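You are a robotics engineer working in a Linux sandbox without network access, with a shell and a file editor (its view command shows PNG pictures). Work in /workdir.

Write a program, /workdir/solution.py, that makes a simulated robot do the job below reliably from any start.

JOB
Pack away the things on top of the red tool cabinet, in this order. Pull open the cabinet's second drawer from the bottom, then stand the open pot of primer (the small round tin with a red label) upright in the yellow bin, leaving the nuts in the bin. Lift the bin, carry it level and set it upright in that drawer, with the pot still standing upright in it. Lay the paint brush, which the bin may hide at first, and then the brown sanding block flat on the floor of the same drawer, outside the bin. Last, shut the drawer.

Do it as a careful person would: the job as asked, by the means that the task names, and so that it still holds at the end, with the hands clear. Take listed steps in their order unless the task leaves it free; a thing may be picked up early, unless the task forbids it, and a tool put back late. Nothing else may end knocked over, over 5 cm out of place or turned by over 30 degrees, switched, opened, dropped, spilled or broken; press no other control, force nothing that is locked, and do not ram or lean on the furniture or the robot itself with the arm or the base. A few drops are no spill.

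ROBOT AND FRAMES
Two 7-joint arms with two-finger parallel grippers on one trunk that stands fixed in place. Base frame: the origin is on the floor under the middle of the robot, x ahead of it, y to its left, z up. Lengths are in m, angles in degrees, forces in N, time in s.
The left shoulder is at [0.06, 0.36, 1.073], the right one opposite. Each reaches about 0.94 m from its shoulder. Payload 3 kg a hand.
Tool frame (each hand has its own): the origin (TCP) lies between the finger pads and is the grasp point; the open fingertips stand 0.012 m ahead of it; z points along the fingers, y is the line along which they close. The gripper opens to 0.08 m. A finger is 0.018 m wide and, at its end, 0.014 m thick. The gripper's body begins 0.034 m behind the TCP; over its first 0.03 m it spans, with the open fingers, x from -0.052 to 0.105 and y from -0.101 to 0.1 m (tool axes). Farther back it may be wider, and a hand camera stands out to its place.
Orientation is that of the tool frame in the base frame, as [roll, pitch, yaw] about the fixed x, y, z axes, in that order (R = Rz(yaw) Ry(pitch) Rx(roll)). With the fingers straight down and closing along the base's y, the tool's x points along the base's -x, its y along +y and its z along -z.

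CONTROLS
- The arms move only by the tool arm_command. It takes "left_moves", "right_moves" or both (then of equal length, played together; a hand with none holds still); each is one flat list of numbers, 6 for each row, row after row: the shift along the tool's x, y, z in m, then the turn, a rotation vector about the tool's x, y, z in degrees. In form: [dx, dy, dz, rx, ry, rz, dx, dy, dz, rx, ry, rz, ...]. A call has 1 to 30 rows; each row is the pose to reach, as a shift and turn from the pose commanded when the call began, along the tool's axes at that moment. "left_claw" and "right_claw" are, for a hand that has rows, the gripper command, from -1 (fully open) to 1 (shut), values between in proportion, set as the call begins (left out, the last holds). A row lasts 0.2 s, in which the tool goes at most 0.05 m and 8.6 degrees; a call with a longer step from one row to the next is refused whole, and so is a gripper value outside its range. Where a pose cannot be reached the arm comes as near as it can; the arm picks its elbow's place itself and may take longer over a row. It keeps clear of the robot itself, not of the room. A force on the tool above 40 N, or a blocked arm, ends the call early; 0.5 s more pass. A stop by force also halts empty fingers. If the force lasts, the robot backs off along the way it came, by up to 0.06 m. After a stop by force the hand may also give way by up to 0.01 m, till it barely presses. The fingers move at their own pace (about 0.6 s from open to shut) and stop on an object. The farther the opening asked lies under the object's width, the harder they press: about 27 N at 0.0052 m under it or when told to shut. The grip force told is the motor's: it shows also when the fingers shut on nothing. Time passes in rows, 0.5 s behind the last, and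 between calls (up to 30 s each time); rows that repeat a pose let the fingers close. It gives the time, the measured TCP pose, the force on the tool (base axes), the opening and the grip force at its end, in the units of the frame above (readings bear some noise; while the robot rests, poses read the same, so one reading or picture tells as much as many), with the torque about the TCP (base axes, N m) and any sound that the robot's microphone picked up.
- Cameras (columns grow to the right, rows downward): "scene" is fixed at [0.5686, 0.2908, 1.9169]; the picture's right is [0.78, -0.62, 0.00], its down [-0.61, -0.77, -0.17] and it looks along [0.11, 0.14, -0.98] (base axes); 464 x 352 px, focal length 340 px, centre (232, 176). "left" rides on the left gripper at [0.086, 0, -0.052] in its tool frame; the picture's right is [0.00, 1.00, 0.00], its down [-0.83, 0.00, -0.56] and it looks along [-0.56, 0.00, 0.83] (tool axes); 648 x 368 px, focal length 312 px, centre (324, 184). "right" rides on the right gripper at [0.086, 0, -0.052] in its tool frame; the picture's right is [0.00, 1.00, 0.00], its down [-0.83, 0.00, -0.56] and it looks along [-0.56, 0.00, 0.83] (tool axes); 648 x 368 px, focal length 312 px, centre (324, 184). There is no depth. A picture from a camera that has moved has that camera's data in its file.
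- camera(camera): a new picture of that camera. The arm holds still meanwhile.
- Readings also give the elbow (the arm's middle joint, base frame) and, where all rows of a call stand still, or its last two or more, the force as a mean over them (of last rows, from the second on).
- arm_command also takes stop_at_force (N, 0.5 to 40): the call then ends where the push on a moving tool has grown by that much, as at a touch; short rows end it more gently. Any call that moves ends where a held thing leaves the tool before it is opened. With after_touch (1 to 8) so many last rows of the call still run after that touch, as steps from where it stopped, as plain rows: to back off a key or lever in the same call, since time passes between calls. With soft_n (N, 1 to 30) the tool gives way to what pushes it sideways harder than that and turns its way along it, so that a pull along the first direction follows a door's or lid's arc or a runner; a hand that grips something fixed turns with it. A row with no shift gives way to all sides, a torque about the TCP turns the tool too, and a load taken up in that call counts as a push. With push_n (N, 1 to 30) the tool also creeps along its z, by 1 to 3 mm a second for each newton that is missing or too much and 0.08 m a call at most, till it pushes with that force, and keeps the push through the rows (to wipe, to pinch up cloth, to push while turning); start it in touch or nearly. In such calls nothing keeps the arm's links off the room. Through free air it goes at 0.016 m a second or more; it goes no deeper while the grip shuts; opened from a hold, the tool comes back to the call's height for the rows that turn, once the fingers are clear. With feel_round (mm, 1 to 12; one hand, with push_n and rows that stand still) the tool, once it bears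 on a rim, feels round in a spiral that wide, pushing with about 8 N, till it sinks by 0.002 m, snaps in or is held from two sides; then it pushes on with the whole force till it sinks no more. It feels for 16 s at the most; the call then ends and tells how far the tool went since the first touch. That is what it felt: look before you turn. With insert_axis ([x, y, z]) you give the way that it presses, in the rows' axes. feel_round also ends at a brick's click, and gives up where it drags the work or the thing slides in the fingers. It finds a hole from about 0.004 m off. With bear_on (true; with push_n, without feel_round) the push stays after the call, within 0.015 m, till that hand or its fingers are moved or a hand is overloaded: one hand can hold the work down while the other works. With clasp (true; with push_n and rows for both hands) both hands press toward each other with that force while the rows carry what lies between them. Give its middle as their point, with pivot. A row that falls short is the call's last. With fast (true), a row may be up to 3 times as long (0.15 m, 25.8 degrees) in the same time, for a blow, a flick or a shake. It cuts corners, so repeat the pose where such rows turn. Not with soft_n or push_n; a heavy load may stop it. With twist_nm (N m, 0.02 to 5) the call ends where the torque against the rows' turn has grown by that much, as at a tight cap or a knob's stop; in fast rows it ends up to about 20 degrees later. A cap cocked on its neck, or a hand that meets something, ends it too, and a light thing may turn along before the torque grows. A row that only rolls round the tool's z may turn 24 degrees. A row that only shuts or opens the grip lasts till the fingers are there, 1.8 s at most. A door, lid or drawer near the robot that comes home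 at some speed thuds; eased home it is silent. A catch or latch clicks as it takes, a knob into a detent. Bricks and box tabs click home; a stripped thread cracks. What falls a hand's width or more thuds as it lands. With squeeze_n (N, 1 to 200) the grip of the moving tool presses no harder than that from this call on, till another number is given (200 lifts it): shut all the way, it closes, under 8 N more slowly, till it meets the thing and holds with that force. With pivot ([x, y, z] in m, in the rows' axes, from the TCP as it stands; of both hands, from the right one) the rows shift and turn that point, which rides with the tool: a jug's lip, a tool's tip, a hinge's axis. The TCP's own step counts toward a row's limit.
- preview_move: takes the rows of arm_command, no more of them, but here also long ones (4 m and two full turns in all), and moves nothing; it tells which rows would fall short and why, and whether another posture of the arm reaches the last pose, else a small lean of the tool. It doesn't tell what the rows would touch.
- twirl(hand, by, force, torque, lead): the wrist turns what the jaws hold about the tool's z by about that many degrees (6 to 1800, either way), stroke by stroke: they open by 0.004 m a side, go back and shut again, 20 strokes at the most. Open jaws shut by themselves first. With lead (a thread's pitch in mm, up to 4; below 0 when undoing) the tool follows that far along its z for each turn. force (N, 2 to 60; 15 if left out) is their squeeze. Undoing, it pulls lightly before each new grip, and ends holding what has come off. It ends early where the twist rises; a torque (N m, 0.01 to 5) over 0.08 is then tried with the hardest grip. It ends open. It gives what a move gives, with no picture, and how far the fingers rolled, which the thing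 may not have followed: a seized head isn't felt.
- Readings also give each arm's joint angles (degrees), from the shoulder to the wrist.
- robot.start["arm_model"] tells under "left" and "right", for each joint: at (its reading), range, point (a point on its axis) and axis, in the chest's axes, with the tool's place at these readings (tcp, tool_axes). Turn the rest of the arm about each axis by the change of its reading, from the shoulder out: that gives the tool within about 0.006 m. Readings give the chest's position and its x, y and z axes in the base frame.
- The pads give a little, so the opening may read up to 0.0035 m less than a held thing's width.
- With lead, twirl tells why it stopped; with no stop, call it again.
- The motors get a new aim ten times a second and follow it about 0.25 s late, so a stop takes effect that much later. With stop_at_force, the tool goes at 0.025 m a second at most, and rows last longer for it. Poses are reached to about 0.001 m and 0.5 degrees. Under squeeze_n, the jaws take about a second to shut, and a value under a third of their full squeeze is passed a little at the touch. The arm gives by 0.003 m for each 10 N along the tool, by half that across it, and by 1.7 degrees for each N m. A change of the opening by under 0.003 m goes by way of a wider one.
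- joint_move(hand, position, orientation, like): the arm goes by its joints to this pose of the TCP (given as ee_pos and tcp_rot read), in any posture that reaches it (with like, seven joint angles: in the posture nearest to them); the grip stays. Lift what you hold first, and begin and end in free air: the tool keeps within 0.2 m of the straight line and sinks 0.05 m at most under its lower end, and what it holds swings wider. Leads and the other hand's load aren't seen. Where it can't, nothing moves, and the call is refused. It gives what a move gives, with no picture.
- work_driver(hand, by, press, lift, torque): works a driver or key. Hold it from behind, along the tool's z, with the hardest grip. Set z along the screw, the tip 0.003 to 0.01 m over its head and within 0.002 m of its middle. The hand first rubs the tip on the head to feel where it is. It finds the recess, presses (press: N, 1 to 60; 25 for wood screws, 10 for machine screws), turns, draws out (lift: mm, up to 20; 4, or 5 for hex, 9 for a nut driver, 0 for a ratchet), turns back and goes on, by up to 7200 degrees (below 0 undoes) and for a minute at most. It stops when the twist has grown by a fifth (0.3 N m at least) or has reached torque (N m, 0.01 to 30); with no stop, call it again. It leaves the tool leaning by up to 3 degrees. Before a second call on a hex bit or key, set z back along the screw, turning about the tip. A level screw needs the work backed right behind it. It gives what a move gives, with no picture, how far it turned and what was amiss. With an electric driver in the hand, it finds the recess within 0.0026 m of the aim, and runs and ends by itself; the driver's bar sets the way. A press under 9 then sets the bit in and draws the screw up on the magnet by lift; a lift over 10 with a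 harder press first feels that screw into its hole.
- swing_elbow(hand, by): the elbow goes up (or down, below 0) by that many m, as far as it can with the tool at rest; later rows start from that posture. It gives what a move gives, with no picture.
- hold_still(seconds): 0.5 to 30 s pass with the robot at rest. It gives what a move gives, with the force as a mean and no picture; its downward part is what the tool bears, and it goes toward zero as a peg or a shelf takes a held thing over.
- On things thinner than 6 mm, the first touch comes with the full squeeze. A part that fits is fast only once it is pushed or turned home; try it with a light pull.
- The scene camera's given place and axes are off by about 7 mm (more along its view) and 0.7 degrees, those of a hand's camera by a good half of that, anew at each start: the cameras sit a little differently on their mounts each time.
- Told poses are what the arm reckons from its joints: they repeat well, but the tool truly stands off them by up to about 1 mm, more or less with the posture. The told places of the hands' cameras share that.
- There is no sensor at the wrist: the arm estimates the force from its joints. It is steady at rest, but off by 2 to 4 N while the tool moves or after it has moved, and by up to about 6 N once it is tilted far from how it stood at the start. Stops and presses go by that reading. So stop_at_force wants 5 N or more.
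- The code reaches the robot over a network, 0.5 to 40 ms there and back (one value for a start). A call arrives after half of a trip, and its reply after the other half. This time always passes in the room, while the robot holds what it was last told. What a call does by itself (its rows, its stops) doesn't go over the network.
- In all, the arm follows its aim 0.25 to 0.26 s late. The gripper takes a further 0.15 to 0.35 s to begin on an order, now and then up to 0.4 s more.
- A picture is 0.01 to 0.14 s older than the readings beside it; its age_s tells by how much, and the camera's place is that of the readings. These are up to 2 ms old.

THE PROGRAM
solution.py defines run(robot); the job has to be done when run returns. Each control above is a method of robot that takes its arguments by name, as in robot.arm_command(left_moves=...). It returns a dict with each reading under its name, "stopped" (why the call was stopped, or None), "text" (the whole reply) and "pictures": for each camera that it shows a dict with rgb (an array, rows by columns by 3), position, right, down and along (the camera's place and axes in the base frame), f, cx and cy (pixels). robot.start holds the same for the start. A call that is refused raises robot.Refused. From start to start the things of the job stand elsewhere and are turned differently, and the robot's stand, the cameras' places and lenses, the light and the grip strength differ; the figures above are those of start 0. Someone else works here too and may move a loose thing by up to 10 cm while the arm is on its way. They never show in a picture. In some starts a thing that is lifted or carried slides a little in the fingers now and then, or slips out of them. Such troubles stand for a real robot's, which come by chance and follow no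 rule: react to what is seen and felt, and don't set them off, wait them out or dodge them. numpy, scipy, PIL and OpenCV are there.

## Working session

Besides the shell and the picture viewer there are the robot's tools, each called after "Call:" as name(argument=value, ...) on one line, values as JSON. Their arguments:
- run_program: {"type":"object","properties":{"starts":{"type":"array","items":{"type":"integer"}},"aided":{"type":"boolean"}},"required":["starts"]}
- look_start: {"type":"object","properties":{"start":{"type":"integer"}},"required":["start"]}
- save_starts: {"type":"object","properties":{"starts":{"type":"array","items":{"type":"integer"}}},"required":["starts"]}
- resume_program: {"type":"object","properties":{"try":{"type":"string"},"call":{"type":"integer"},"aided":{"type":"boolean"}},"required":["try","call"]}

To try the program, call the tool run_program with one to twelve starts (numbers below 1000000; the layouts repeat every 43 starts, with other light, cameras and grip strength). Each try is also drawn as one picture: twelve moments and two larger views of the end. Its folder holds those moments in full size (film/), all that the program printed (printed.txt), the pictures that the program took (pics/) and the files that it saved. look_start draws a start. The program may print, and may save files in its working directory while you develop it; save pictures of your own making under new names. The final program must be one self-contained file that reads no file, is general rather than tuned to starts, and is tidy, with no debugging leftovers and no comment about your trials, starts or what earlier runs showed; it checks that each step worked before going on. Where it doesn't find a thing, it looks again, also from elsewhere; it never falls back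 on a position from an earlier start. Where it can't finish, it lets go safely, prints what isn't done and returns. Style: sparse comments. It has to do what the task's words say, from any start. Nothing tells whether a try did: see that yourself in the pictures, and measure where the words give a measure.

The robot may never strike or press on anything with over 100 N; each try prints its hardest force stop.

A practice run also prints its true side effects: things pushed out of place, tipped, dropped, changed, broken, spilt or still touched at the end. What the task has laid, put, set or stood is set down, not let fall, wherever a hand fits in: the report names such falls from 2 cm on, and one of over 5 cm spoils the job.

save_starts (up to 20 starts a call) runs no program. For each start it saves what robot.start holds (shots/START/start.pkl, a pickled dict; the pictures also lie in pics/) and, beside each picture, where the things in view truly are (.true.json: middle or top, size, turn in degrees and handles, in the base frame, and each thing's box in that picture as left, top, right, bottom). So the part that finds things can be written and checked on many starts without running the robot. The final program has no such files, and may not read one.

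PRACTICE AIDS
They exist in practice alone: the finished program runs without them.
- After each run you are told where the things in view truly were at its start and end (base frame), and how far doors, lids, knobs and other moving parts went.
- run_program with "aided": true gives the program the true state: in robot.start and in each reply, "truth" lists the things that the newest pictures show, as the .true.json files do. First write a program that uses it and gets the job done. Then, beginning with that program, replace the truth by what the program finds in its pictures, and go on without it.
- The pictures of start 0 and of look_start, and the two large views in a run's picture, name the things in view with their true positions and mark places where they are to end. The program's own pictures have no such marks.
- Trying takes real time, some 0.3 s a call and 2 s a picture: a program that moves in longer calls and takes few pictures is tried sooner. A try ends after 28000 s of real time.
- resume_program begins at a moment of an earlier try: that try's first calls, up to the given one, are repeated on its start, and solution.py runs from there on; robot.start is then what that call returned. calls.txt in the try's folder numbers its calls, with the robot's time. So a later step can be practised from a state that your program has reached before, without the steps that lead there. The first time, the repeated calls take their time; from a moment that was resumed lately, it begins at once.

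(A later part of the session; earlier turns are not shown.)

```bash
cd /workdir && cat /tmp/fake22.txt | tail -60; ps aux | grep fake | head; wc -l dev/p*.py solution.py
```

```text
0: ok calls 234 clock 318 cpu 36 room 0.007 plans 5 drags 0 short 0 outs ['0.160', '0.369', '0.000'] replans 0 failed 0 depth ['0.058', '0.057', '0.102'] end 0.000
1: ok calls 207 clock 285 cpu 16 room 0.005 plans 4 drags 0 short 0 outs ['0.160', '0.369', '0.000'] replans 0 failed 0 depth ['0.057', '0.102'] end 0.000
2: ok calls 268 clock 364 cpu 41 room 0.005 plans 4 drags 1 short 0 outs ['0.160', '0.369', '0.220', '0.000'] replans 0 failed 0 depth ['0.057', '0.102'] end 0.000
3: ok calls 222 clock 298 cpu 32 room 0.002 plans 4 drags 0 short 0 outs ['0.160', '0.369', '0.000'] replans 0 failed 0 depth ['0.065', '0.102'] end 0.000
4: ok calls 285 clock 377 cpu 36 room 0.004 plans 5 drags 0 short 0 outs ['0.160', '0.369', '0.220', '0.000'] replans 0 failed 0 depth ['0.102', '0.057', '0.102'] end 0.000
5: ok calls 277 clock 371 cpu 41 room 0.005 plans 5 drags 0 short 0 outs ['0.160', '0.369', '0.220', '0.000'] replans 0 failed 0 depth ['0.062', '0.057', '0.102'] end 0.000
6: ok calls 287 clock 381 cpu 28 room 0.008 plans 5 drags 2 short 0 outs ['0.160', '0.369', '0.000'] replans 0 failed 0 depth ['0.057', '0.102'] end 0.000
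7: ok calls 274 clock 361 cpu 48 room -0.007 plans 4 drags 1 short 0 outs ['0.160', '0.369', '0.220', '0.000'] replans 0 failed 0 depth ['0.057', '0.102'] end 0.000
8: ok calls 247 clock 333 cpu 32 room 0.003 plans 4 drags 0 short 0 outs ['0.120', '0.354', '0.220', '0.000'] replans 0 failed 0 depth ['0.057', '0.102'] end 0.000
9: ok calls 283 clock 373 cpu 30 room -0.012 plans 4 drags 1 short 0 outs ['0.160', '0.369', '0.220', '0.000'] replans 0 failed 0 depth ['0.057', '0.102'] end 0.000
10: ok calls 294 clock 389 cpu 48 room -0.007 plans 5 drags 1 short 0 outs ['0.160', '0.369', '0.220', '0.000'] replans 0 failed 0 depth ['0.056', '0.057', '0.102'] end 0.000
11: ok calls 253 clock 340 cpu 21 room 0.005 plans 4 drags 0 short 0 outs ['0.160', '0.369', '0.220', '0.000'] replans 0 failed 0 depth ['0.057', '0.102'] end 0.000
12: ok calls 278 clock 370 cpu 28 room 0.005 plans 4 drags 1 short 0 outs ['0.160', '0.369', '0.220', '0.000'] replans 0 failed 0 depth ['0.057', '0.102'] end 0.000
13: ok calls 210 clock 290 cpu 32 room 0.010 plans 4 drags 0 short 0 outs ['0.160', '0.369', '0.000'] replans 0 failed 0 depth ['0.057', '0.102'] end 0.000
14: ok calls 261 clock 354 cpu 39 room 0.001 plans 5 drags 0 short 0 outs ['0.160', '0.369', '0.000'] replans 0 failed 0 depth ['0.066', '0.057', '0.102'] end 0.000
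15: ok calls 303 clock 408 cpu 48 room 0.007 plans 6 drags 0 short 0 outs ['0.160', '0.369', '0.000'] replans 0 failed 0 depth ['0.102', '0.062', '0.057', '0.102'] end 0.000
16: ok calls 259 clock 341 cpu 41 room -0.000 plans 4 drags 0 short 0 outs ['0.140', '0.354', '0.220', '0.000'] replans 0 failed 0 depth ['0.057', '0.102'] end 0.000
17: ok calls 278 clock 370 cpu 45 room -0.002 plans 4 drags 1 short 0 outs ['0.160', '0.369', '0.220', '0.000'] replans 0 failed 0 depth ['0.056', '0.102'] end 0.000
18: ok calls 282 clock 377 cpu 31 room -0.004 plans 4 drags 1 short 0 outs ['0.160', '0.369', '0.220', '0.000'] replans 0 failed 0 depth ['0.057', '0.102'] end 0.000
19: ok calls 206 clock 284 cpu 21 room 0.009 plans 4 drags 0 short 0 outs ['0.160', '0.369', '0.000'] replans 0 failed 0 depth ['0.057', '0.102'] end 0.000
20: ok calls 310 clock 413 cpu 28 room 0.002 plans 4 drags 1 short 0 outs ['0.160', '0.369', '0.220', '0.000'] replans 0 failed 0 depth ['0.057', '0.102'] end 0.000
21: ok calls 248 clock 338 cpu 20 room 0.005 plans 4 drags 1 short 0 outs ['0.160', '0.369', '0.000'] replans 0 failed 0 depth ['0.057', '0.102'] end 0.000
agent    10867  0.0  0.0   4320  2696 ?        S    03:53   0:00 grep fake
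   122 dev/p0_head.py
   137 dev/p1_kin.py
   188 dev/p2_plan.py
   121 dev/p3_arm.py
   153 dev/p4_things.py
   310 dev/p5_eyes.py
   144 dev/p5_view.py
   377 dev/p6_job.py
   401 dev/p7_run.py
     9 dev/pk.py
  2013 solution.py
  3975 total
```

```bash
cd /workdir && cat dev/p7_run.py
```

```text
class Job(Planner):
    """Does the steps in their order, and looks before and after each."""

    def __init__(self, robot):
        readings = dict(robot.start, **robot.hold_still(seconds=.5))
        super().__init__([Arm(robot, side, readings) for side in SIDES], [Pot(), Bin(), Brush(), Block()])
        self.robot, self.readings = robot, readings

    def go(self, arm, goals):
        """Moves an empty hand to one of some postures, wide of the loose things where it can."""
        goals = np.atleast_2d(goals)
        for grow in (.1, .04, .005, 0):
            space = Space(arm.kin, self.boxes(grow=grow), self.other(arm).body(), arm.riding())
            if grow == 0 or space.room(np.vstack([arm.q, goals])).min() > 0:
                way = space.route(arm.q, goals, 200 if grow else 6000)
                if way:
                    return arm.travel(way)
        raise Blocked(f"no free way for the {arm.side} arm")

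    def choose_parking(self):
        """For each arm a folded posture that is out of the way and out of the scene camera's view."""
        eye = self.robot.start["pictures"]["scene"]["position"]
        watched = apply(self.cabinet, [(x, y, z) for y in np.linspace(-.33, .33, 7) for x, z in (
            (.03, MAT), (.25, MAT), (.47, MAT), (-.3, HANDLE), (-.15, DRAWER_FLOOR))])
        lines = np.linspace(watched, eye, 30)
        for arm in self.arms:
            q = np.array([(a, b, 0, c, 0, 180 - b - c, d) for a in range(-90, 31, 15)
                          for b, c in ((-45, 150), (-60, 150), (-70, 150)) for d in (-60, 0, 60)], float)
            space = Space(arm.kin, furniture(self.cabinet, .375), np.zeros((0, 4)), arm.riding())
            centres, radii, _ = arm.kin.body(q, arm.riding())
            hidden = [(np.linalg.norm(lines[:, :, None] - c, axis=3) < radii).any((0, 2)).mean() for c in centres]
            inward = (np.sign(arm.kin.shoulder[1]) * centres[..., 1] - radii).min(1)
            forward = (apply(inv(self.cabinet), centres)[..., 0] + radii).max(1)
            cost = 8 * np.array(hidden) + 3 * strain(space.room(q)) + 3 * strain(inward, .2) + forward
            arm.parked = q[np.argmin(cost + np.abs(q - arm.q).sum(1) / 2000)]

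    def park(self, *arms):
        for arm in sorted(arms or self.arms, key=lambda a: -a.T[0, 3]):
            if np.abs(arm.q - arm.parked).max() > 10:
                self.go(arm, arm.parked)

    def looks_at(self, target, span, count):
        """Takes a hand camera to several places that see a target, and yields its arm at each."""
        used = []
        for _ in range(count):
            arm, postures = self.viewpoint(target, span, used) or (None, None)
            if arm is None:
                return
            self.park(self.other(arm))
            self.go(arm, postures)
            used.append((arm.T @ arm.mount)[:3, 3])
            yield arm

    def search(self, thing):
        """Looks for a thing with a hand camera from several sides. Tells whether it was seen."""
        LOG("SEARCH", thing.name)  #D
        hints = (thing, self.bin) if thing is self.pot else (thing,)
        spots = [(t.pose[:3, 3], .35) for t in hints if t.pose is not None][:1]
        spots.append((apply(self.cabinet, (.25, 0, MAT)), .45))
        if self.out > .15:
            spots.append((apply(self.cabinet, (.02 - self.out / 2, 0, DRAWER_FLOOR)), .45))
        return any(thing in self.eyes.survey(arm.side) for spot in spots for arm in self.looks_at(*spot, 3))

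    def find(self, *things):
        self.park()
        seen = self.eyes.survey()
        for thing in things:
            if thing not in seen and not self.search(thing):
                raise Trouble(f"the {thing.name} is not to be seen standing on the cabinet or in the drawer")

    def get_bearings(self):
        self.eyes.find_cabinet()
        self.choose_parking()
        self.park()
        if not any(self.eyes.find_cabinet() for _ in range(2)) or not any(
                map(self.eyes.measure_cabinet, self.looks_at(apply(self.cabinet, (.25, 0, MAT)), .47, 4))):
            raise Trouble("the tool cabinet was not found")
        self.park()
        self.eyes.align_scene()
        self.eyes.survey()
        for thing in self.things:
            if thing.pose is None:
                self.search(thing)

    def begin(self, stroke, opening):
        if stroke is None:
            raise Trouble("no arm can make the stroke")
        arm, _, q, note = stroke
        self.park(self.other(arm))
        arm.grip(opening)
        self.go(arm, q)
        return arm, note

    def squeeze(self, arm, **options):
        arm.grip(0, squeeze_n=200, **options)
        self.strength = max(self.strength, float(arm.read("finger_force")))

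    def inward(self, way):
        return shift(*self.cabinet[:3, 0] * way)

    def short_of(self, arm, T):
        """How much farther into the cabinet a tool pose lies than the hand."""
        return self.cabinet[:3, 0] @ (T - arm.T)[:3, 3]

    def check_drawer(self):
        self.park()
        seen = self.eyes.drawer()
        OUT(self, seen)  #D
        if seen is not None and abs(seen + .006 - self.out) > .025:
            self.set_out(seen + .006)

    def run_drawer(self, stroke, out, opening, width, away):
        """Grips the handle or a side wall and runs the drawer to `out`."""
        arm, G = self.begin(stroke, opening)
        if not arm.slide(G, stop_at_force=10):
            arm.grip(0, soft_n=5, squeeze_n=12)
            self.squeeze(arm, soft_n=5)
            start = arm.T
            if width / 4 < arm.opening < width + .01:
                arm.slide(self.inward(self.out - out) @ start, step=.012)
            if width / 4 < arm.opening:
                self.set_out(self.out + self.short_of(arm, start))
            arm.grip(opening)
        arm.slide(away(arm.T))

    def draw_out(self, stroke, out):
        arm, (_, dipped, end, _) = self.begin(stroke, 0)
        if not arm.slide(dipped, stop_at_force=8):
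            arm.slide(end, step=.012, angle=2)
            self.set_out(max(self.out, out + .004 + self.short_of(arm, end)))
        arm.slide(self.inward(.03) @ shift(z=.045) @ arm.T)

    @staticmethod
    def first_stroke(plan, outs):
        return next(((stroke, out) for out in outs if (stroke := plan(out))), (None, 0))

    def open_drawer(self):
        for _ in range(6):
            if self.out < .11:
                self.run_drawer(*self.first_stroke(self.handle_stroke, (.16, .14, .12)), .06, .026,
                                lambda T: T @ shift(z=-.025))
            elif self.out <= .325:
                self.draw_out(*self.first_stroke(self.hook_stroke, (.365, .35, .335)))
            self.check_drawer()
            if self.out > .325:
                return
        raise Trouble("the drawer did not come open")

    def push_home(self, stroke):
        arm, (_, near, home) = self.begin(stroke, 0)
        clicked = False
        if not arm.slide(near, step=.01, angle=2):
            arm.slide(self.inward(.012) @ home, step=.0015, stop_at_force=15)
            clicked = "click" in self.readings["text"]
        self.set_out(max(0.0, self.short_of(arm, home) - (.01 if clicked else .002)))
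        arm.slide(self.inward(-.025) @ arm.T, step=.008)

    def shut_drawer(self):
        if self.out > .3:
            self.find(*self.things)
        if [self.place_of(thing) for thing in self.things] != ["bin"] + ["drawer"] * 3:
            raise Trouble("not all things lie where they belong")
        for _ in range(7):
            stroke = self.shut_stroke()
            if stroke:
                self.push_home(stroke)
            else:
                outs = [out for out in (.22, .24, .26, .29) if out < self.out - .02]
                self.run_drawer(*self.first_stroke(self.wall_stroke, outs), .034, .008, lambda T: shift(z=.04) @ T)
            self.check_drawer()
            if self.out < .003:
                return
        raise Trouble("the drawer did not shut")

    def drag(self, thing, stroke):
        arm, keys = self.begin(stroke, 0)
        before = thing.pose
        LOG("DRAG", thing.name)  #D
        if self.eyes.inspect(arm, thing) and np.less(gap(before, thing.pose), (.025, 10)).all():
            point = apply(inv(before), keys[2][:3, 3])
            above, touch, end = (shift(*apply(thing.pose, point) - keys[2][:3, 3]) @ T for T in keys[1:])
            if not arm.slide(above, stop_at_force=8):
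                arm.slide(shift(z=-.008) @ touch, .004, stop_at_force=5)
                arm.slide(shift(z=arm.T[2, 3] - touch[2, 3]) @ end, .008, 2, push_n=8,
                          insert_axis=(-arm.T[2, :3]).tolist())
                self.put(thing, shift(*(arm.T - touch)[:2, 3]) @ thing.pose)
            arm.slide(shift(z=.04) @ arm.T @ shift(z=-.02))

    def aim(self, thing, plan):
        """Takes the open hand over a thing and fits the plan to what it sees from there. Gives that plan, or None."""
        arm, planned = plan.arm, thing.pose
        self.park(self.other(arm))
        arm.grip(.08)
        self.go(arm, plan.trail[0])
        self.eyes.survey()
        for _ in range(3):
            if not self.eyes.inspect(arm, thing) or not np.less(gap(planned, thing.pose), (.03, 15)).all():
                return None
            plan = self.trace(thing, arm, plan.grasp, plan.place, plan.style, arm.q, guide=plan.trail)
            if plan is None or gap(planned, thing.pose)[0] < .01:
                break
            planned = thing.pose
            arm.slide(plan.path[0])
        return plan

    def take(self, thing, plan):
        """Grips a thing from the hover. Tells whether the fingers hold it."""
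        arm, G = plan.arm, plan.path[plan.taken]
        if plan.grasp.opening < .08:
            arm.grip(plan.grasp.opening)
        if not arm.slide(plan.path[1], stop_at_force=8) and arm.slide(G, stop_at_force=8):
            arm.slide(arm.T @ shift(z=-.001))
        if gap(arm.T, G)[0] < .007:
            self.squeeze(arm)
            if arm.holds() and abs(arm.opening - plan.grasp.width) < .008:
                return True
        self.let_go(plan)
        thing.error = np.inf
        return False

    @staticmethod
    def let_go(plan):
        plan.arm.grip(min(.08, plan.grasp.width + .025))
        plan.arm.slide(plan.arm.T @ shift(z=-.06))

    def note_held(self, thing, plan):
        T = plan.arm.T @ inv(plan.hold)
        self.put(thing, flat(*T[:3, 3], yaw_of(T)))

    def lift(self, thing, plan):
        """Raises a gripped thing. Tells whether it came along; a heavy one has to be felt."""
        arm, weight = plan.arm, self.weight_of(thing)
        before = arm.read("ft_force")[2]
        stopped = arm.slide(plan.path[plan.taken + 1], step=.005, angle=1.5)
        self.note_held(thing, plan)
        HELD(self, thing, plan, "lifted")  #D
        return not stopped and arm.holds() and (weight < 3 or before - arm.read("ft_force")[2] > .3 * weight)

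    def advance(self, thing, plan, first, last, **options):
        """Carries a thing along a part of its plan, either way. Tells whether it got there in the fingers."""
        way = 1 if last >= first else -1
        part, space = slice(first + way, last + way, way), self.space(plan.arm, self.boxes(without=thing))
        arrived = plan.arm.carry(space, plan.path[part], plan.trail[part], **options)
        self.note_held(thing, plan)
        HELD(self, thing, plan, "advance")  #D
        return arrived

    def look_ahead(self, thing, plan):
        """Looks whether anything about the place of a held thing has been moved."""
        on_top = plan.place[2, 3] > MAT - .1
        near = [t for t in self.things if t is not thing and not self.rides(t, thing)
                and t.pose is not None and (t.pose[2, 3] > MAT - .1) == on_top]
        for camera in ("scene", plan.arm.side) if near else ():
            self.eyes.look_past(camera, thing, near)

    def replan(self, thing, plan, goal):
        """A plan from where a thing is held: to the same place if that is still good, else to another."""
        arm, place, fresh = plan.arm, plan.place, None
        if goal == "bin":
            place = min((T for _, T in self.places(thing, goal)), key=lambda T: gap(T, plan.place)[1], default=None)
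        if place is not None:
            fresh = self.trace(thing, arm, plan.grasp, place, plan.style._replace(spin=0), arm.q, True,
                               plan.trail[plan.over:])
        for other in dict.fromkeys([goal, "top"]):
            if fresh is None:
                LOG("REPLAN", other)  #D
                goal = other
                fresh = self.plan_move(thing, self.places(thing, goal, arm), [(0, arm, plan.grasp)], arm.q)
        return fresh, goal

    def set_down(self, thing, arm, height):
        """Lowers a thing that hangs about so high till it bears. One that touches early is pressed flat."""
        resting = shift(z=-height) @ arm.T
        for push in (5, 9, 9, 9):
            before, limit = arm.T[2, 3], push + .9 * self.weight_of(thing)
            stopped = arm.slide(shift(z=-.012) @ resting, step=.0015, stop_at_force=limit)
            if not stopped or arm.T[2, 3] < resting[2, 3] + .008 or push > 5 and arm.T[2, 3] > before - .003:
                return

    def transport(self, thing, plan, goal):
        """Lifts a gripped thing, carries it over its place, looks at that once more and lowers it.

        Gives the place, or None if the thing did not get there."""
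        arm, lifted = plan.arm, plan.taken + 1
        if not self.lift(thing, plan):
            LOG("NOT LIFTED")  #D
            return None
        if not self.advance(thing, plan, lifted, plan.over):
            if arm.holds():
                reached = np.argmin([gap(T, arm.T)[0] for T in plan.path[lifted:plan.over + 1]])
                LOG("BACK")  #D
                self.advance(thing, plan, lifted + reached, lifted)
            return None
        for _ in range(4):
            self.look_ahead(thing, plan)
            plan, goal = self.replan(thing, plan, goal)
            if plan is None:
                break
            guard = {"stop_at_force": 8} if goal == "bin" else {}
            if gap(plan.path[plan.over], arm.T)[0] < .025 and self.advance(thing, plan, 0, plan.low, **guard):
                return plan.place
            if not arm.holds() or not self.advance(thing, plan, 0, plan.over):
                break
        return None

    def release(self, thing, plan, place):
        """Sets a thing down at the place that it hangs over, or else where it is, and frees the hand."""
        if plan.arm.holds():
            self.set_down(thing, plan.arm, self.drop_of(thing) if place is None else LOWERING)
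            HELD(self, thing, plan, "down")  #D
        thing.fell = not plan.arm.holds()
        if place is None or thing.fell:
            self.put(thing, shift(z=-self.drop_of(thing)) @ thing.pose)
        else:
            self.put(thing, place, .006)
        self.let_go(plan)

    def drop_of(self, thing):
        """How high a held thing hangs over the mat or the drawer's floor."""
        x, _, z = apply(inv(self.cabinet), thing.pose[:3, 3])
        return z - (MAT if x > .03 and z > MAT - .1 else DRAWER_FLOOR)

    def move(self, thing, plan, goal):
        NOTE(self, thing, plan)  #D
        try:
            aimed = self.aim(thing, plan)
        except Trouble:
            aimed = None
        if aimed and self.take(thing, aimed):
            place = None
            try:
                place = self.transport(thing, aimed, goal)
            finally:
                self.release(thing, aimed, place)
            thing.detours += goal == "top"
        else:
            LOG("FAILED", "aim" if not aimed else "take")  #D
            self.failed.append(plan.path[plan.taken])

    def bring(self, thing, goal):
        """Moves a thing to the bin or the drawer. One that fell there is taken up again and set down properly."""
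        needed = (self.bin, self.pot) if thing in (self.bin, self.pot) else (thing,)
        for _ in range(16):
            self.find(*needed)
            if thing is self.bin and self.place_of(self.pot) != "bin":
                raise Trouble("the pot no longer stands in the bin")
            there, fell, thing.fell = self.place_of(thing) == goal, thing.fell, False
            if there and not fell:
                return
            if plan := self.plan_for(thing, goal):
                self.move(thing, plan, goal)
            elif there:
                return
            elif stroke := self.drag_stroke(thing):
                self.drag(thing, stroke)
            elif detour := self.plan_detour(thing, goal):
                self.move(*detour, "top")
            else:
                raise Trouble(f"no arm can move the {thing.name}")
        raise Trouble(f"the {thing.name} did not get into the {goal}")

    def give_up(self):
        """Frees the hands; loads have been set down by then."""
        try:
            for arm in self.arms:
                arm.grip(arm.opening + .02)
                if arm.parked is not None:
                    self.park(arm)
        except (Trouble, self.robot.Refused) as trouble:
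            print(f"An arm stays where it is: {trouble}.")


def persist(step, tries=4):
    """Does a step, and takes it up anew where an arm was blocked on its way."""
    for _ in range(tries - 1):
        with contextlib.suppress(Blocked):
            return step()
        LOG("BLOCKED")  #D
    return step()


def run(robot):
    job = Job(robot)
    steps = [("find the tool cabinet", job.get_bearings),
             ("open the drawer", job.open_drawer),
             ("stand the pot in the bin", lambda: job.bring(job.pot, "bin")),
             ("set the bin in the drawer", lambda: job.bring(job.bin, "drawer")),
             ("lay the brush in the drawer", lambda: job.bring(job.brush, "drawer")),
             ("lay the sanding block in the drawer", lambda: job.bring(job.block, "drawer")),
             ("shut the drawer", job.shut_drawer)]
    for i, (_, step) in enumerate(steps):
        try:
            persist(step)
        except (Trouble, robot.Refused) as trouble:
            job.give_up()
            print(f"Stopped: {trouble}. Not done: {', '.join(name for name, _ in steps[i:])}.")
            return
    print("All things are packed away and the drawer is shut.")
```

```bash
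cd /workdir && cat dev/p6_job.py
```

```text
# ---------------------------------------------------------------- the job

Plan = namedtuple("Plan", "cost arm grasp hold place style path trail taken over low")
Style = namedtuple("Style", "lift pull spin aside")
HOVER, LOWERING = 0.09, 0.03


class Planner:
    """Plans moves from what is known of the room."""

    def __init__(self, arms, things):
        self.arms, self.things = arms, things
        self.pot, self.bin, self.brush, self.block = things
        self.cabinet, self.out, self.strength, self.failed = None, 0.0, 0.0, []

    def other(self, arm):
        return self.arms[1 - self.arms.index(arm)]

    def place_of(self, thing):
        if thing.pose is None:
            return None
        if thing is self.pot and self.bin.pose is not None:
            local = apply(inv(self.bin.pose), thing.pose[:3, 3])
            if (np.abs(local) < (*self.bin.half, .03)).all():
                return "bin"
        return "drawer" if thing.pose[2, 3] < MAT - .1 else "top"

    def rides(self, thing, carrier):
        return thing is self.pot and carrier is self.bin and self.place_of(thing) == "bin"

    def weight_of(self, thing):
        return thing.weight + self.pot.weight * self.rides(self.pot, thing)

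    def put(self, thing, T, error=np.inf):
        """Notes a thing's pose, or with None that it is lost."""
        if self.rides(self.pot, thing):
            self.put(self.pot, None if T is None else T @ inv(thing.pose) @ self.pot.pose)
        thing.pose, thing.error = T, error

    def set_out(self, out):
        for thing in self.things:
            if thing.pose is not None and thing.pose[2, 3] < MAT - .1:
                thing.pose = shift(*self.cabinet[:3, 0] * (self.out - out)) @ thing.pose
        self.out = out

    def boxes(self, without=None, grow=0.0):
        """The obstacles. Things on the mat may be grown, and then one that is lost fills the whole mat."""
        boxes = furniture(self.cabinet, self.out)
        for thing in self.things:
            if thing.pose is None:
                boxes += [block(self.cabinet, (.03, -.34, MAT), (.49, .34, MAT + thing.height))] * (grow > 0)
            elif thing is not without and not self.rides(thing, without):
                boxes += thing.boxes(grow if self.place_of(thing) == "top" else 0.0)
        return boxes

    def space(self, arm, boxes, riding=HAND_BALLS):
        other = self.other(arm)
        return Space(arm.kin, boxes, other.body(other.parked), riding)

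    def tool_gaps(self, poses, boxes, riding):
        """Clearance of the hand, and of fingers and load, which may touch what things stand on."""
        return np.minimum(clearance(poses, np.vstack([HAND_BALLS, HAND_EDGES]), boxes + STAND),
                          clearance(poses, riding, boxes[2:] + STAND))

    def best_stroke(self, strokes, boxes, enough=8):
        """Of (price, arm, path, note), the best that an arm can run without steering: arm, path, posture, note."""
        found = []
        for price, arm, path, note in sorted(strokes, key=lambda s: s[0]):
            space = self.space(arm, boxes)
            if len(space.postures(path[-1], 24)):
                result = space.follow(space.postures(path[0], 36), path)
                if result:
                    found.append((price + result[0], arm, path, result[1][0], note))
                    if len(found) == enough:
                        break
        return min(found, key=lambda f: f[0])[1:] if found else None

    def across_drawer(self):
        """Arms with places across the drawer's width, priced by how well they lie for the arm."""
        for arm, y in itertools.product(self.arms, (-.2, -.1, 0, .1, .2)):
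            aside = abs(y - apply(inv(self.cabinet), arm.kin.shoulder)[1])
            yield abs(aside - .25) / 4 + abs(y) / 5, arm, y

    def handle_stroke(self, out):
        strokes = []
        for (price, arm, y), yaw, roll in itertools.product(self.across_drawer(), (0, -28, 28), (90, -90)):
            G = self.cabinet @ flat(-self.out, y, HANDLE, yaw) @ turn("y", 98) @ turn("z", roll + 180)
            end = shift(*self.cabinet[:3, 0] * (self.out - out)) @ G
            strokes.append((price + abs(yaw) / 400, arm, through([G @ shift(z=-.04), G, end @ shift(z=-.025)]), G))
        return self.best_stroke(strokes, self.boxes(), 16)

    def hook_stroke(self, out):
        """Shut fingers dip in behind the drawer's front and draw it on."""
        strokes, start = [], DRAWER_FRONT + .026 - self.out
        for (price, arm, y), first, last, spin in itertools.product(
                self.across_drawer(), (-10, -22), (0, 15, 30), (0, 180)):
            keys = [self.cabinet @ pointing(x, y, z, 0, tilt) @ turn("z", spin) for x, z, tilt in (
                (start, .595, first), (start, .547, first), (DRAWER_FRONT + .009 + last / 7000 - out, .547, last))]
            keys.append(shift(*self.cabinet[:3, 0] * .03 + .045 * UP) @ keys[-1])
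            strokes.append((price + (last - first) / 400, arm, through(keys), keys))
        return self.best_stroke(strokes, self.boxes(), 12)

    def wall_stroke(self, out):
        """The fingers pinch a side wall of the drawer and run it in to `out`."""
        strokes, way, boxes = [], self.out - out, self.boxes()
        for side, x, tilt, spin in itertools.product((-1, 1), (-.055, -.08, -.11), (-20, -10, 0, 12, 25), (0, 180)):
            G = self.cabinet @ pointing(x - way, side * WALL, WALL_TOP - .008, 0, tilt) @ turn("z", spin)
            if self.tool_gaps([G, G @ shift(z=-.03), G @ shift(z=-.06)], boxes, finger_balls(.034)).min() > .004:
                end = shift(*self.cabinet[:3, 0] * way) @ G
                path = through([G @ shift(z=-.06), G, end, shift(z=.04) @ end])
                strokes += [(abs(tilt) / 200 + np.linalg.norm(G[:2, 3] - arm.kin.shoulder[:2]) / 8, arm, path, G)
                            for arm in self.arms]
        return self.best_stroke(strokes, furniture(self.cabinet, 0)[:8] + boxes[12:], 16)

    def shut_stroke(self):
        """Shut fingertips push the handle home, leaning further back as it goes in."""
        strokes = []
        for (price, arm, y), first, (last, spin) in itertools.product(
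                self.across_drawer(), (-48, -25, -5, 8, 18), ((-48, 0), (-72, 180))):
            keys = [self.cabinet @ pointing(x, y, HANDLE + (.002 if tilt < -20 else -.004), 0, tilt)
                    @ shift(.009, 0, -.012) @ turn("z", spin)
                    for x, tilt in ((-self.out - .028, first if self.out > .08 else last),
                                    (-min(self.out, .025) - .004, last), (-.002, last))]
            touching = shift(*self.cabinet[:3, 0] * .02) @ keys[0]
            if min(self.tool_gaps(keys[0], self.boxes(), finger_balls(0))[0],
                   clearance(touching, np.vstack([HAND_BALLS, HAND_EDGES]), self.boxes())[0]) > .005:
                strokes.append((price + (first - last) / 400, arm, through(keys), keys))
        return self.best_stroke(strokes, furniture(self.cabinet, 0), 12)

    def drag_stroke(self, thing):
        """A fingertip presses on a thing that lies too far off for a grasp and draws it nearer."""
        strokes, boxes, outline = [], self.boxes(without=thing), thing.balls()
        for arm, point, veer, tilt, length in itertools.product(
                self.arms, thing.press_points, (0, -25, 25, -50, 50), (20, 35, 45, 52), (.16, .1, .05)):
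            p = apply(thing.pose, point)
            outward = p - arm.kin.shoulder
            heading = np.degrees(np.arctan2(outward[1], outward[0]))
            way = -length * turn("z", heading + veer)[:3, 0]
            slid = [shift(*way * k) @ thing.pose for k in (.2, .4, .6, .8, 1)]
            gaps = clearance([thing.pose] + slid, outline, boxes[2:])
            reach = np.linalg.norm((outward + way)[:2])
            if gaps[1:].min() < min(gaps[0], .015) or gaps[-1] < .015 or not self.on_mat(slid[-1], outline):
                continue
            keys = [pointing(*q, heading + 180, t) @ shift(.009, 0, -.012) for q, t in (
                (p + .05 * UP + .1 * way + turn("z", heading)[:3, 0] * -tilt / 1500, tilt), (p + .012 * UP, tilt),
                (p, tilt), (p + way, max(10, tilt - 220 * length)))]
            price = 4 * max(reach - .68, 0) + tilt / 100 + abs(veer) / 200 + 3 * abs(point[0]) + strain(gaps[-1], .05)
            if reach < .9 and self.tool_gaps(keys, boxes, finger_balls(0)).min() > .002:
                strokes.append((price, arm, through(keys), keys))
        return self.best_stroke(strokes, boxes, 5)

    def on_mat(self, T, outline):
        points = apply(inv(self.cabinet) @ T, outline[:, :3])
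        return (np.abs(points[:, :2] - (.26, 0)) < (.205, .315)).all()

    def places_in_bin(self):
        return [(0.0, self.bin.pose @ flat(0, 0, NUTS, yaw)) for yaw in range(0, 360, 10)]

    def places_in_drawer(self, thing):
        """Priced so that the bin takes the far end and each thing leaves room for the next."""
        front = DRAWER_FRONT - self.out
        later = [t for t in (self.brush, self.block) if self.place_of(t) == "top"]
        shoulders = [apply(inv(self.cabinet), self.nearest_arm(t.pose).kin.shoulder)[1] for t in later]
        far_end = -np.sign(np.mean(shoulders)) if later else 1.0
        places = []
        for x, y, yaw in itertools.product(front / 2 + np.arange(-.06, .061, .03) - .002, np.arange(-.21, .211, .02),
                                           range(0, 360, 90 if thing is self.bin else 30)):
            T = self.cabinet @ flat(x, y, DRAWER_FLOOR, yaw)
            if thing is self.bin:
                price = 4 * (.21 - far_end * y)
            else:
                price = abs(np.sin(np.radians(2 * yaw))) / 8
            places.append((price + abs(x - front / 2), T))
        places = self.free_places(thing, places)
        if thing is self.brush and self.block in later:
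            spots = np.array([T for _, T in self.free_places(self.block, self.places_in_drawer(self.block))])
            hands = spots @ pointing(0, 0, .017, 0, 0)
            hands = hands[self.tool_gaps(hands, self.boxes(), finger_balls(.08)) > .012]
            outline = np.vstack([finger_balls(.08), moved(pointing(0, 0, .017, 0, 0), self.block.balls())])
            x, y = thing.half
            places = [(price + 2 * strain((clearance(hands, outline, [block(T, (-x, -y, 0), (x, y, .1))]) > .02).mean()
                                          if len(hands) else 0, .4), T) for price, T in places]
        return places

    def places_on_top(self, thing, arm):
        """Other free places on the mat, priced by their distance from the arm that is to take the thing on."""
        places, outline = [], thing.balls()
        for x, y, spin in itertools.product(np.arange(.11, .42, .03), np.arange(-.27, .271, .03), range(-90, 91, 15)):
            T = flat(*apply(self.cabinet, (x, y, MAT)), yaw_of(thing.pose) + spin)
            reach = np.linalg.norm((T[:3, 3] - arm.kin.shoulder)[:2])
            way = np.linalg.norm(T[:3, 3] - thing.pose[:3, 3])
            if self.on_mat(T, outline) and (way > .035 or thing is self.bin and abs(spin) > 20):
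                places.append((8 * max(reach - .66, 0) + way, T))
        return self.free_places(thing, places, ample=.05)

    def free_places(self, thing, places, ample=.025):
        gaps = clearance([T for _, T in places], thing.balls(), self.boxes(without=thing)[2:])
        return [(price + strain(g, ample), T) for (price, T), g in zip(places, gaps) if g > .01]

    def nearest_arm(self, T):
        return min(self.arms, key=lambda arm: np.linalg.norm(T[:3, 3] - arm.kin.shoulder))

    def carry_way(self, arm, A, B, style):
        """Upright poses of a thing from A to over B, and from there to just above B."""
        a, b, yaw = A[:3, 3], B[:3, 3], yaw_of(A)
        end = yaw + wrap(yaw_of(B) - yaw) + style.spin
        inward = unit((arm.kin.shoulder - a) * (1, 1, 0))
        height = style.lift + (MAT if max(a[2], b[2]) > MAT - .1 else DRAWER_FLOOR)
        keys = [(*a, yaw)]
        if a[2] < height - .008:
            keys += [(*a[:2], min(a[2] + .02, height), yaw), (*(a + style.pull * inward)[:2], height, yaw)]
        height = keys[-1][2]
        if a[2] > MAT - .1 > b[2]:
            y = np.clip(apply(inv(self.cabinet), b)[1] + style.aside, -.24, .24)
            keys.append((*apply(self.cabinet, (-.165, y, height)), (yaw + 2 * end) / 3))
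            height = .58
        keys.append((*b[:2], height, end))
        return level_way(keys), level_way([keys[-1], (*b[:2], b[2] + LOWERING, end)])[1:]

    def trace(self, thing, arm, grasp, place, style, start=None, held=False, guide=None):
        """The whole course of one way to move a thing, or None. It begins at the hover unless the thing is held."""
        boxes = self.boxes(without=thing)
        over, down = self.carry_way(arm, thing.pose, place, style)
        riding = np.vstack([finger_balls(grasp.width), moved(inv(grasp.T), thing.balls())])
        gaps = self.tool_gaps([T @ grasp.T for T in over + down], boxes, riding)
        if (gaps < np.minimum(.007, gaps[0] - .001 + .004 * np.arange(len(gaps)))).any():
            return None
        hold = thing.hold(grasp, self.strength / self.weight_of(thing))
        G, rest = thing.pose @ grasp.T, place @ hold
        reach = [arm.T] if held else through([G @ shift(z=-HOVER), G])
        carried = reach + [T @ hold for T in over[1:] + down]
        path = carried + through([rest, rest @ shift(z=-.06)])
        space = self.space(arm, boxes)
        if not all(len(arm.kin.postures(T, 30)) for T in path[::2]):
            return None
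        starts = space.postures(path[0], 40) if start is None else arm.kin.settle(start[None], path[0], 8)[0]
        result = space.follow(starts, path, free=range(len(reach) + (not held), len(carried)))
        if result is None and guide is not None:
            result = space.retrace(guide, path)
        if result is None:
            return None
        cost = result[0] + strain(gaps, .03).mean() + len(path) / 150
        if thing.press_points and self.bin.pose is not None:
            cost += strain(min(np.linalg.norm((T - self.bin.pose)[:2, 3]) for T in over) - .12, .15)
        return Plan(cost, arm, grasp, hold, place, style, path, result[1],
                    len(reach) - 1, len(carried) - len(down) - 1, len(carried) - 1)

    def grips(self, thing):
        """The ways in which an arm can take a thing where it stands, as (price, arm, grasp)."""
        boxes, grasps, found = self.boxes(without=thing), thing.grasps(), []
        poses = thing.pose @ np.array([g.T for g in grasps])
        fingers = finger_balls(max(g.opening for g in grasps))
        gaps = np.min([self.tool_gaps(poses @ shift(z=-d), boxes, fingers) for d in (0, .03, .06)], 0)
        for arm in self.arms:
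            space = self.space(arm, boxes)
            for grasp, G, spare in zip(grasps, poses, gaps):
                if spare > .002:
                    room = space.best_room(G, G @ shift(z=-HOVER))
                    if room > 0:
                        tried = sum(np.less(gap(G, F), (.03, 20)).all() for F in self.failed)
                        found.append((grasp.price + strain(spare, .02) + strain(room, .04) + tried, arm, grasp))
        return found

    def styles(self, thing, place):
        into_bin = thing is self.pot and abs(place[2, 3] - MAT) > .005
        lifts = (.17, .145) if into_bin else (.06, .04, .145) if thing is self.bin else (.04, .06, .145)
        asides = (0, -.15, .15) if place[2, 3] < MAT - .1 else (0,)
        change = wrap(yaw_of(place) - yaw_of(thing.pose))
        spins = (0, -360 * np.sign(change)) if abs(change) > 60 else (0,)
        return [Style(lift, pull, spin, aside) for pull, aside in itertools.product((.02, .1), asides)
                for spin in spins for lift in lifts]

    def plan_move(self, thing, places, grips, start=None, effort=70):
        """The best way found to take a thing to one of the priced places. With `start` it is held already."""
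        if not places or not grips:
            return None
        boxes = self.boxes(without=thing)
        spaces = {arm: self.space(arm, boxes) for arm in self.arms}
        spots = np.array([T for _, T in places])
        yaws = yaw_of(spots.transpose(1, 2, 0))
        gaps = np.array([self.tool_gaps(spots @ grasp.T, boxes, finger_balls(min(.08, grasp.width + .025)))
                         for _, _, grasp in grips])
        prices = np.add.outer([g[0] for g in grips], [p[0] for p in places])
        prices += strain(gaps, .02) + np.abs(wrap(yaws - yaw_of(thing.pose))) / 600
        queue, best = np.where(gaps > .005, prices, np.inf), None
        while effort > 0:
            g, p = np.unravel_index(np.argmin(queue), queue.shape)
            if queue[g, p] + .45 >= (best.cost if best else np.inf):
                break
            _, arm, grasp = grips[g]
            plan, styles = None, self.styles(thing, spots[p])
            over = shift(z=min(MAT + styles[0].lift - spots[p, 2, 3], .2)) @ spots[p]
            room = spaces[arm].best_room(spots[p] @ grasp.T, over @ grasp.T)
            if room > 0:
                plan = next(filter(None, (self.trace(thing, arm, grasp, spots[p], style, start, start is not None)
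                                          for style in styles)), None)
            effort -= .03 if room <= 0 else 5 if plan else 2
            if plan:
                plan = plan._replace(cost=prices[g, p] + plan.cost + strain(room, .03))
                best = plan if best is None or plan.cost < best.cost else best
            alike = np.exp(-np.linalg.norm(spots[:, :3, 3] - spots[p, :3, 3], axis=1) / .08
                           - np.abs(wrap(yaws - yaws[p])) / 30)
            queue[g] += alike * (.4 if room > 0 else .1)
            queue[g, p] = np.inf
        return best

    def can_fill(self, arm, bin_pose):
        """How freely the arm could lower the pot into a bin that stands there."""
        space = self.space(arm, furniture(self.cabinet, self.out))
        poses = [bin_pose @ pointing(.05, 0, .079, yaw, 10) for yaw in (90, -90)]
        return max(space.best_room(T, shift(z=.135) @ T) for T in poses)

    def out_of_the_way(self, places, thing, ample):
        """The places, made dearer where they lie between a thing and its nearest arm."""
        p = thing.pose[:3, 3]
        wrist = p + .6 * ample * unit((self.nearest_arm(thing.pose).kin.shoulder - p) * (1, 1, 0))
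        return [(price + 8 * max(ample - np.linalg.norm(T[:3, 3] - wrist), 0), T) for price, T in places]

    def places_for_bin(self, arm):
        """Places on the mat where an arm can fill the bin."""
        places = sorted(self.out_of_the_way(self.places_on_top(self.bin, arm), self.pot, .28), key=lambda p: p[0])
        return [(price + strain(room, .08), T) for price, T in places[:300] if (room := self.can_fill(arm, T)) > .02]

    def places(self, thing, goal, arm=None):
        if goal == "bin":
            return self.places_in_bin() if self.bin.pose is not None else []
        if goal == "drawer":
            return self.places_in_drawer(thing)
        return self.places_on_top(thing, arm or self.nearest_arm(thing.pose))

    def plan_for(self, thing, goal):
        return self.plan_move(thing, self.places(thing, goal), self.grips(thing))

    def detours(self, thing, goal):
        """Things whose move on the mat may open the way for a thing, each with places for it."""
        if goal == "bin":
            for arm in self.arms:
                yield self.bin, self.places_for_bin(arm)
                if arm is self.nearest_arm(thing.pose) or self.can_fill(arm, self.bin.pose) > 0:
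                    yield thing, self.places_on_top(thing, arm)
        elif thing is self.brush and self.place_of(self.block) == "top":
            yield self.block, self.out_of_the_way(self.places(self.block, "top"), thing, .22)
        else:
            yield thing, self.places(thing, "top")

    def plan_detour(self, thing, goal):
        """The thing to move on the mat first, with its plan, such that the way to the goal is best after it."""
        found = []
        for other, places in self.detours(thing, goal):
            plan = self.plan_move(other, places, self.grips(other))
            if plan:
                before = other.pose, other.error
                self.put(other, plan.place)
                after = self.plan_for(thing, goal)
                self.put(other, *before)
                found.append((plan.cost + (after.cost if after else 10) + 3 * other.detours, other, plan))
        return min(found, key=lambda f: f[0])[1:] if found else None

    def viewpoint(self, target, span, used=()):
        """An arm and its postures that aim the hand camera at a target from `span` away, far from used places."""
        boxes, options = self.boxes(), []
        for arm, heading, lean in itertools.product(self.arms, range(0, 360, 30), (-30, -15, 0, 15, 30)):
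            T = pointing(0, 0, 0, yaw_of(self.cabinet) + heading, 34 - lean)
            eye = target - span * (T @ arm.mount)[:3, 2]
            T = shift(*eye - (T @ arm.mount)[:3, 3]) @ T
            ray = np.linspace(eye, target, 20)[:-2]
            if min(distance(ray, box).min() for box in boxes[:17] + STAND) > .01:
                space = self.space(arm, boxes, arm.riding())
                q = space.postures(T, 24)
                if len(q):
                    price = strain(space.room(q)) + np.abs(q - arm.q).sum(1) / 800 + abs(lean) / 100
                    price += abs(np.sin(np.radians(heading)))
                    price += sum(3 * strain(np.linalg.norm(eye - e), .3) for e in used)
                    options.append((price.min(), arm, q[np.argsort(price)[:3]]))
        return min(options, key=lambda o: o[0])[1:] if options else None
```

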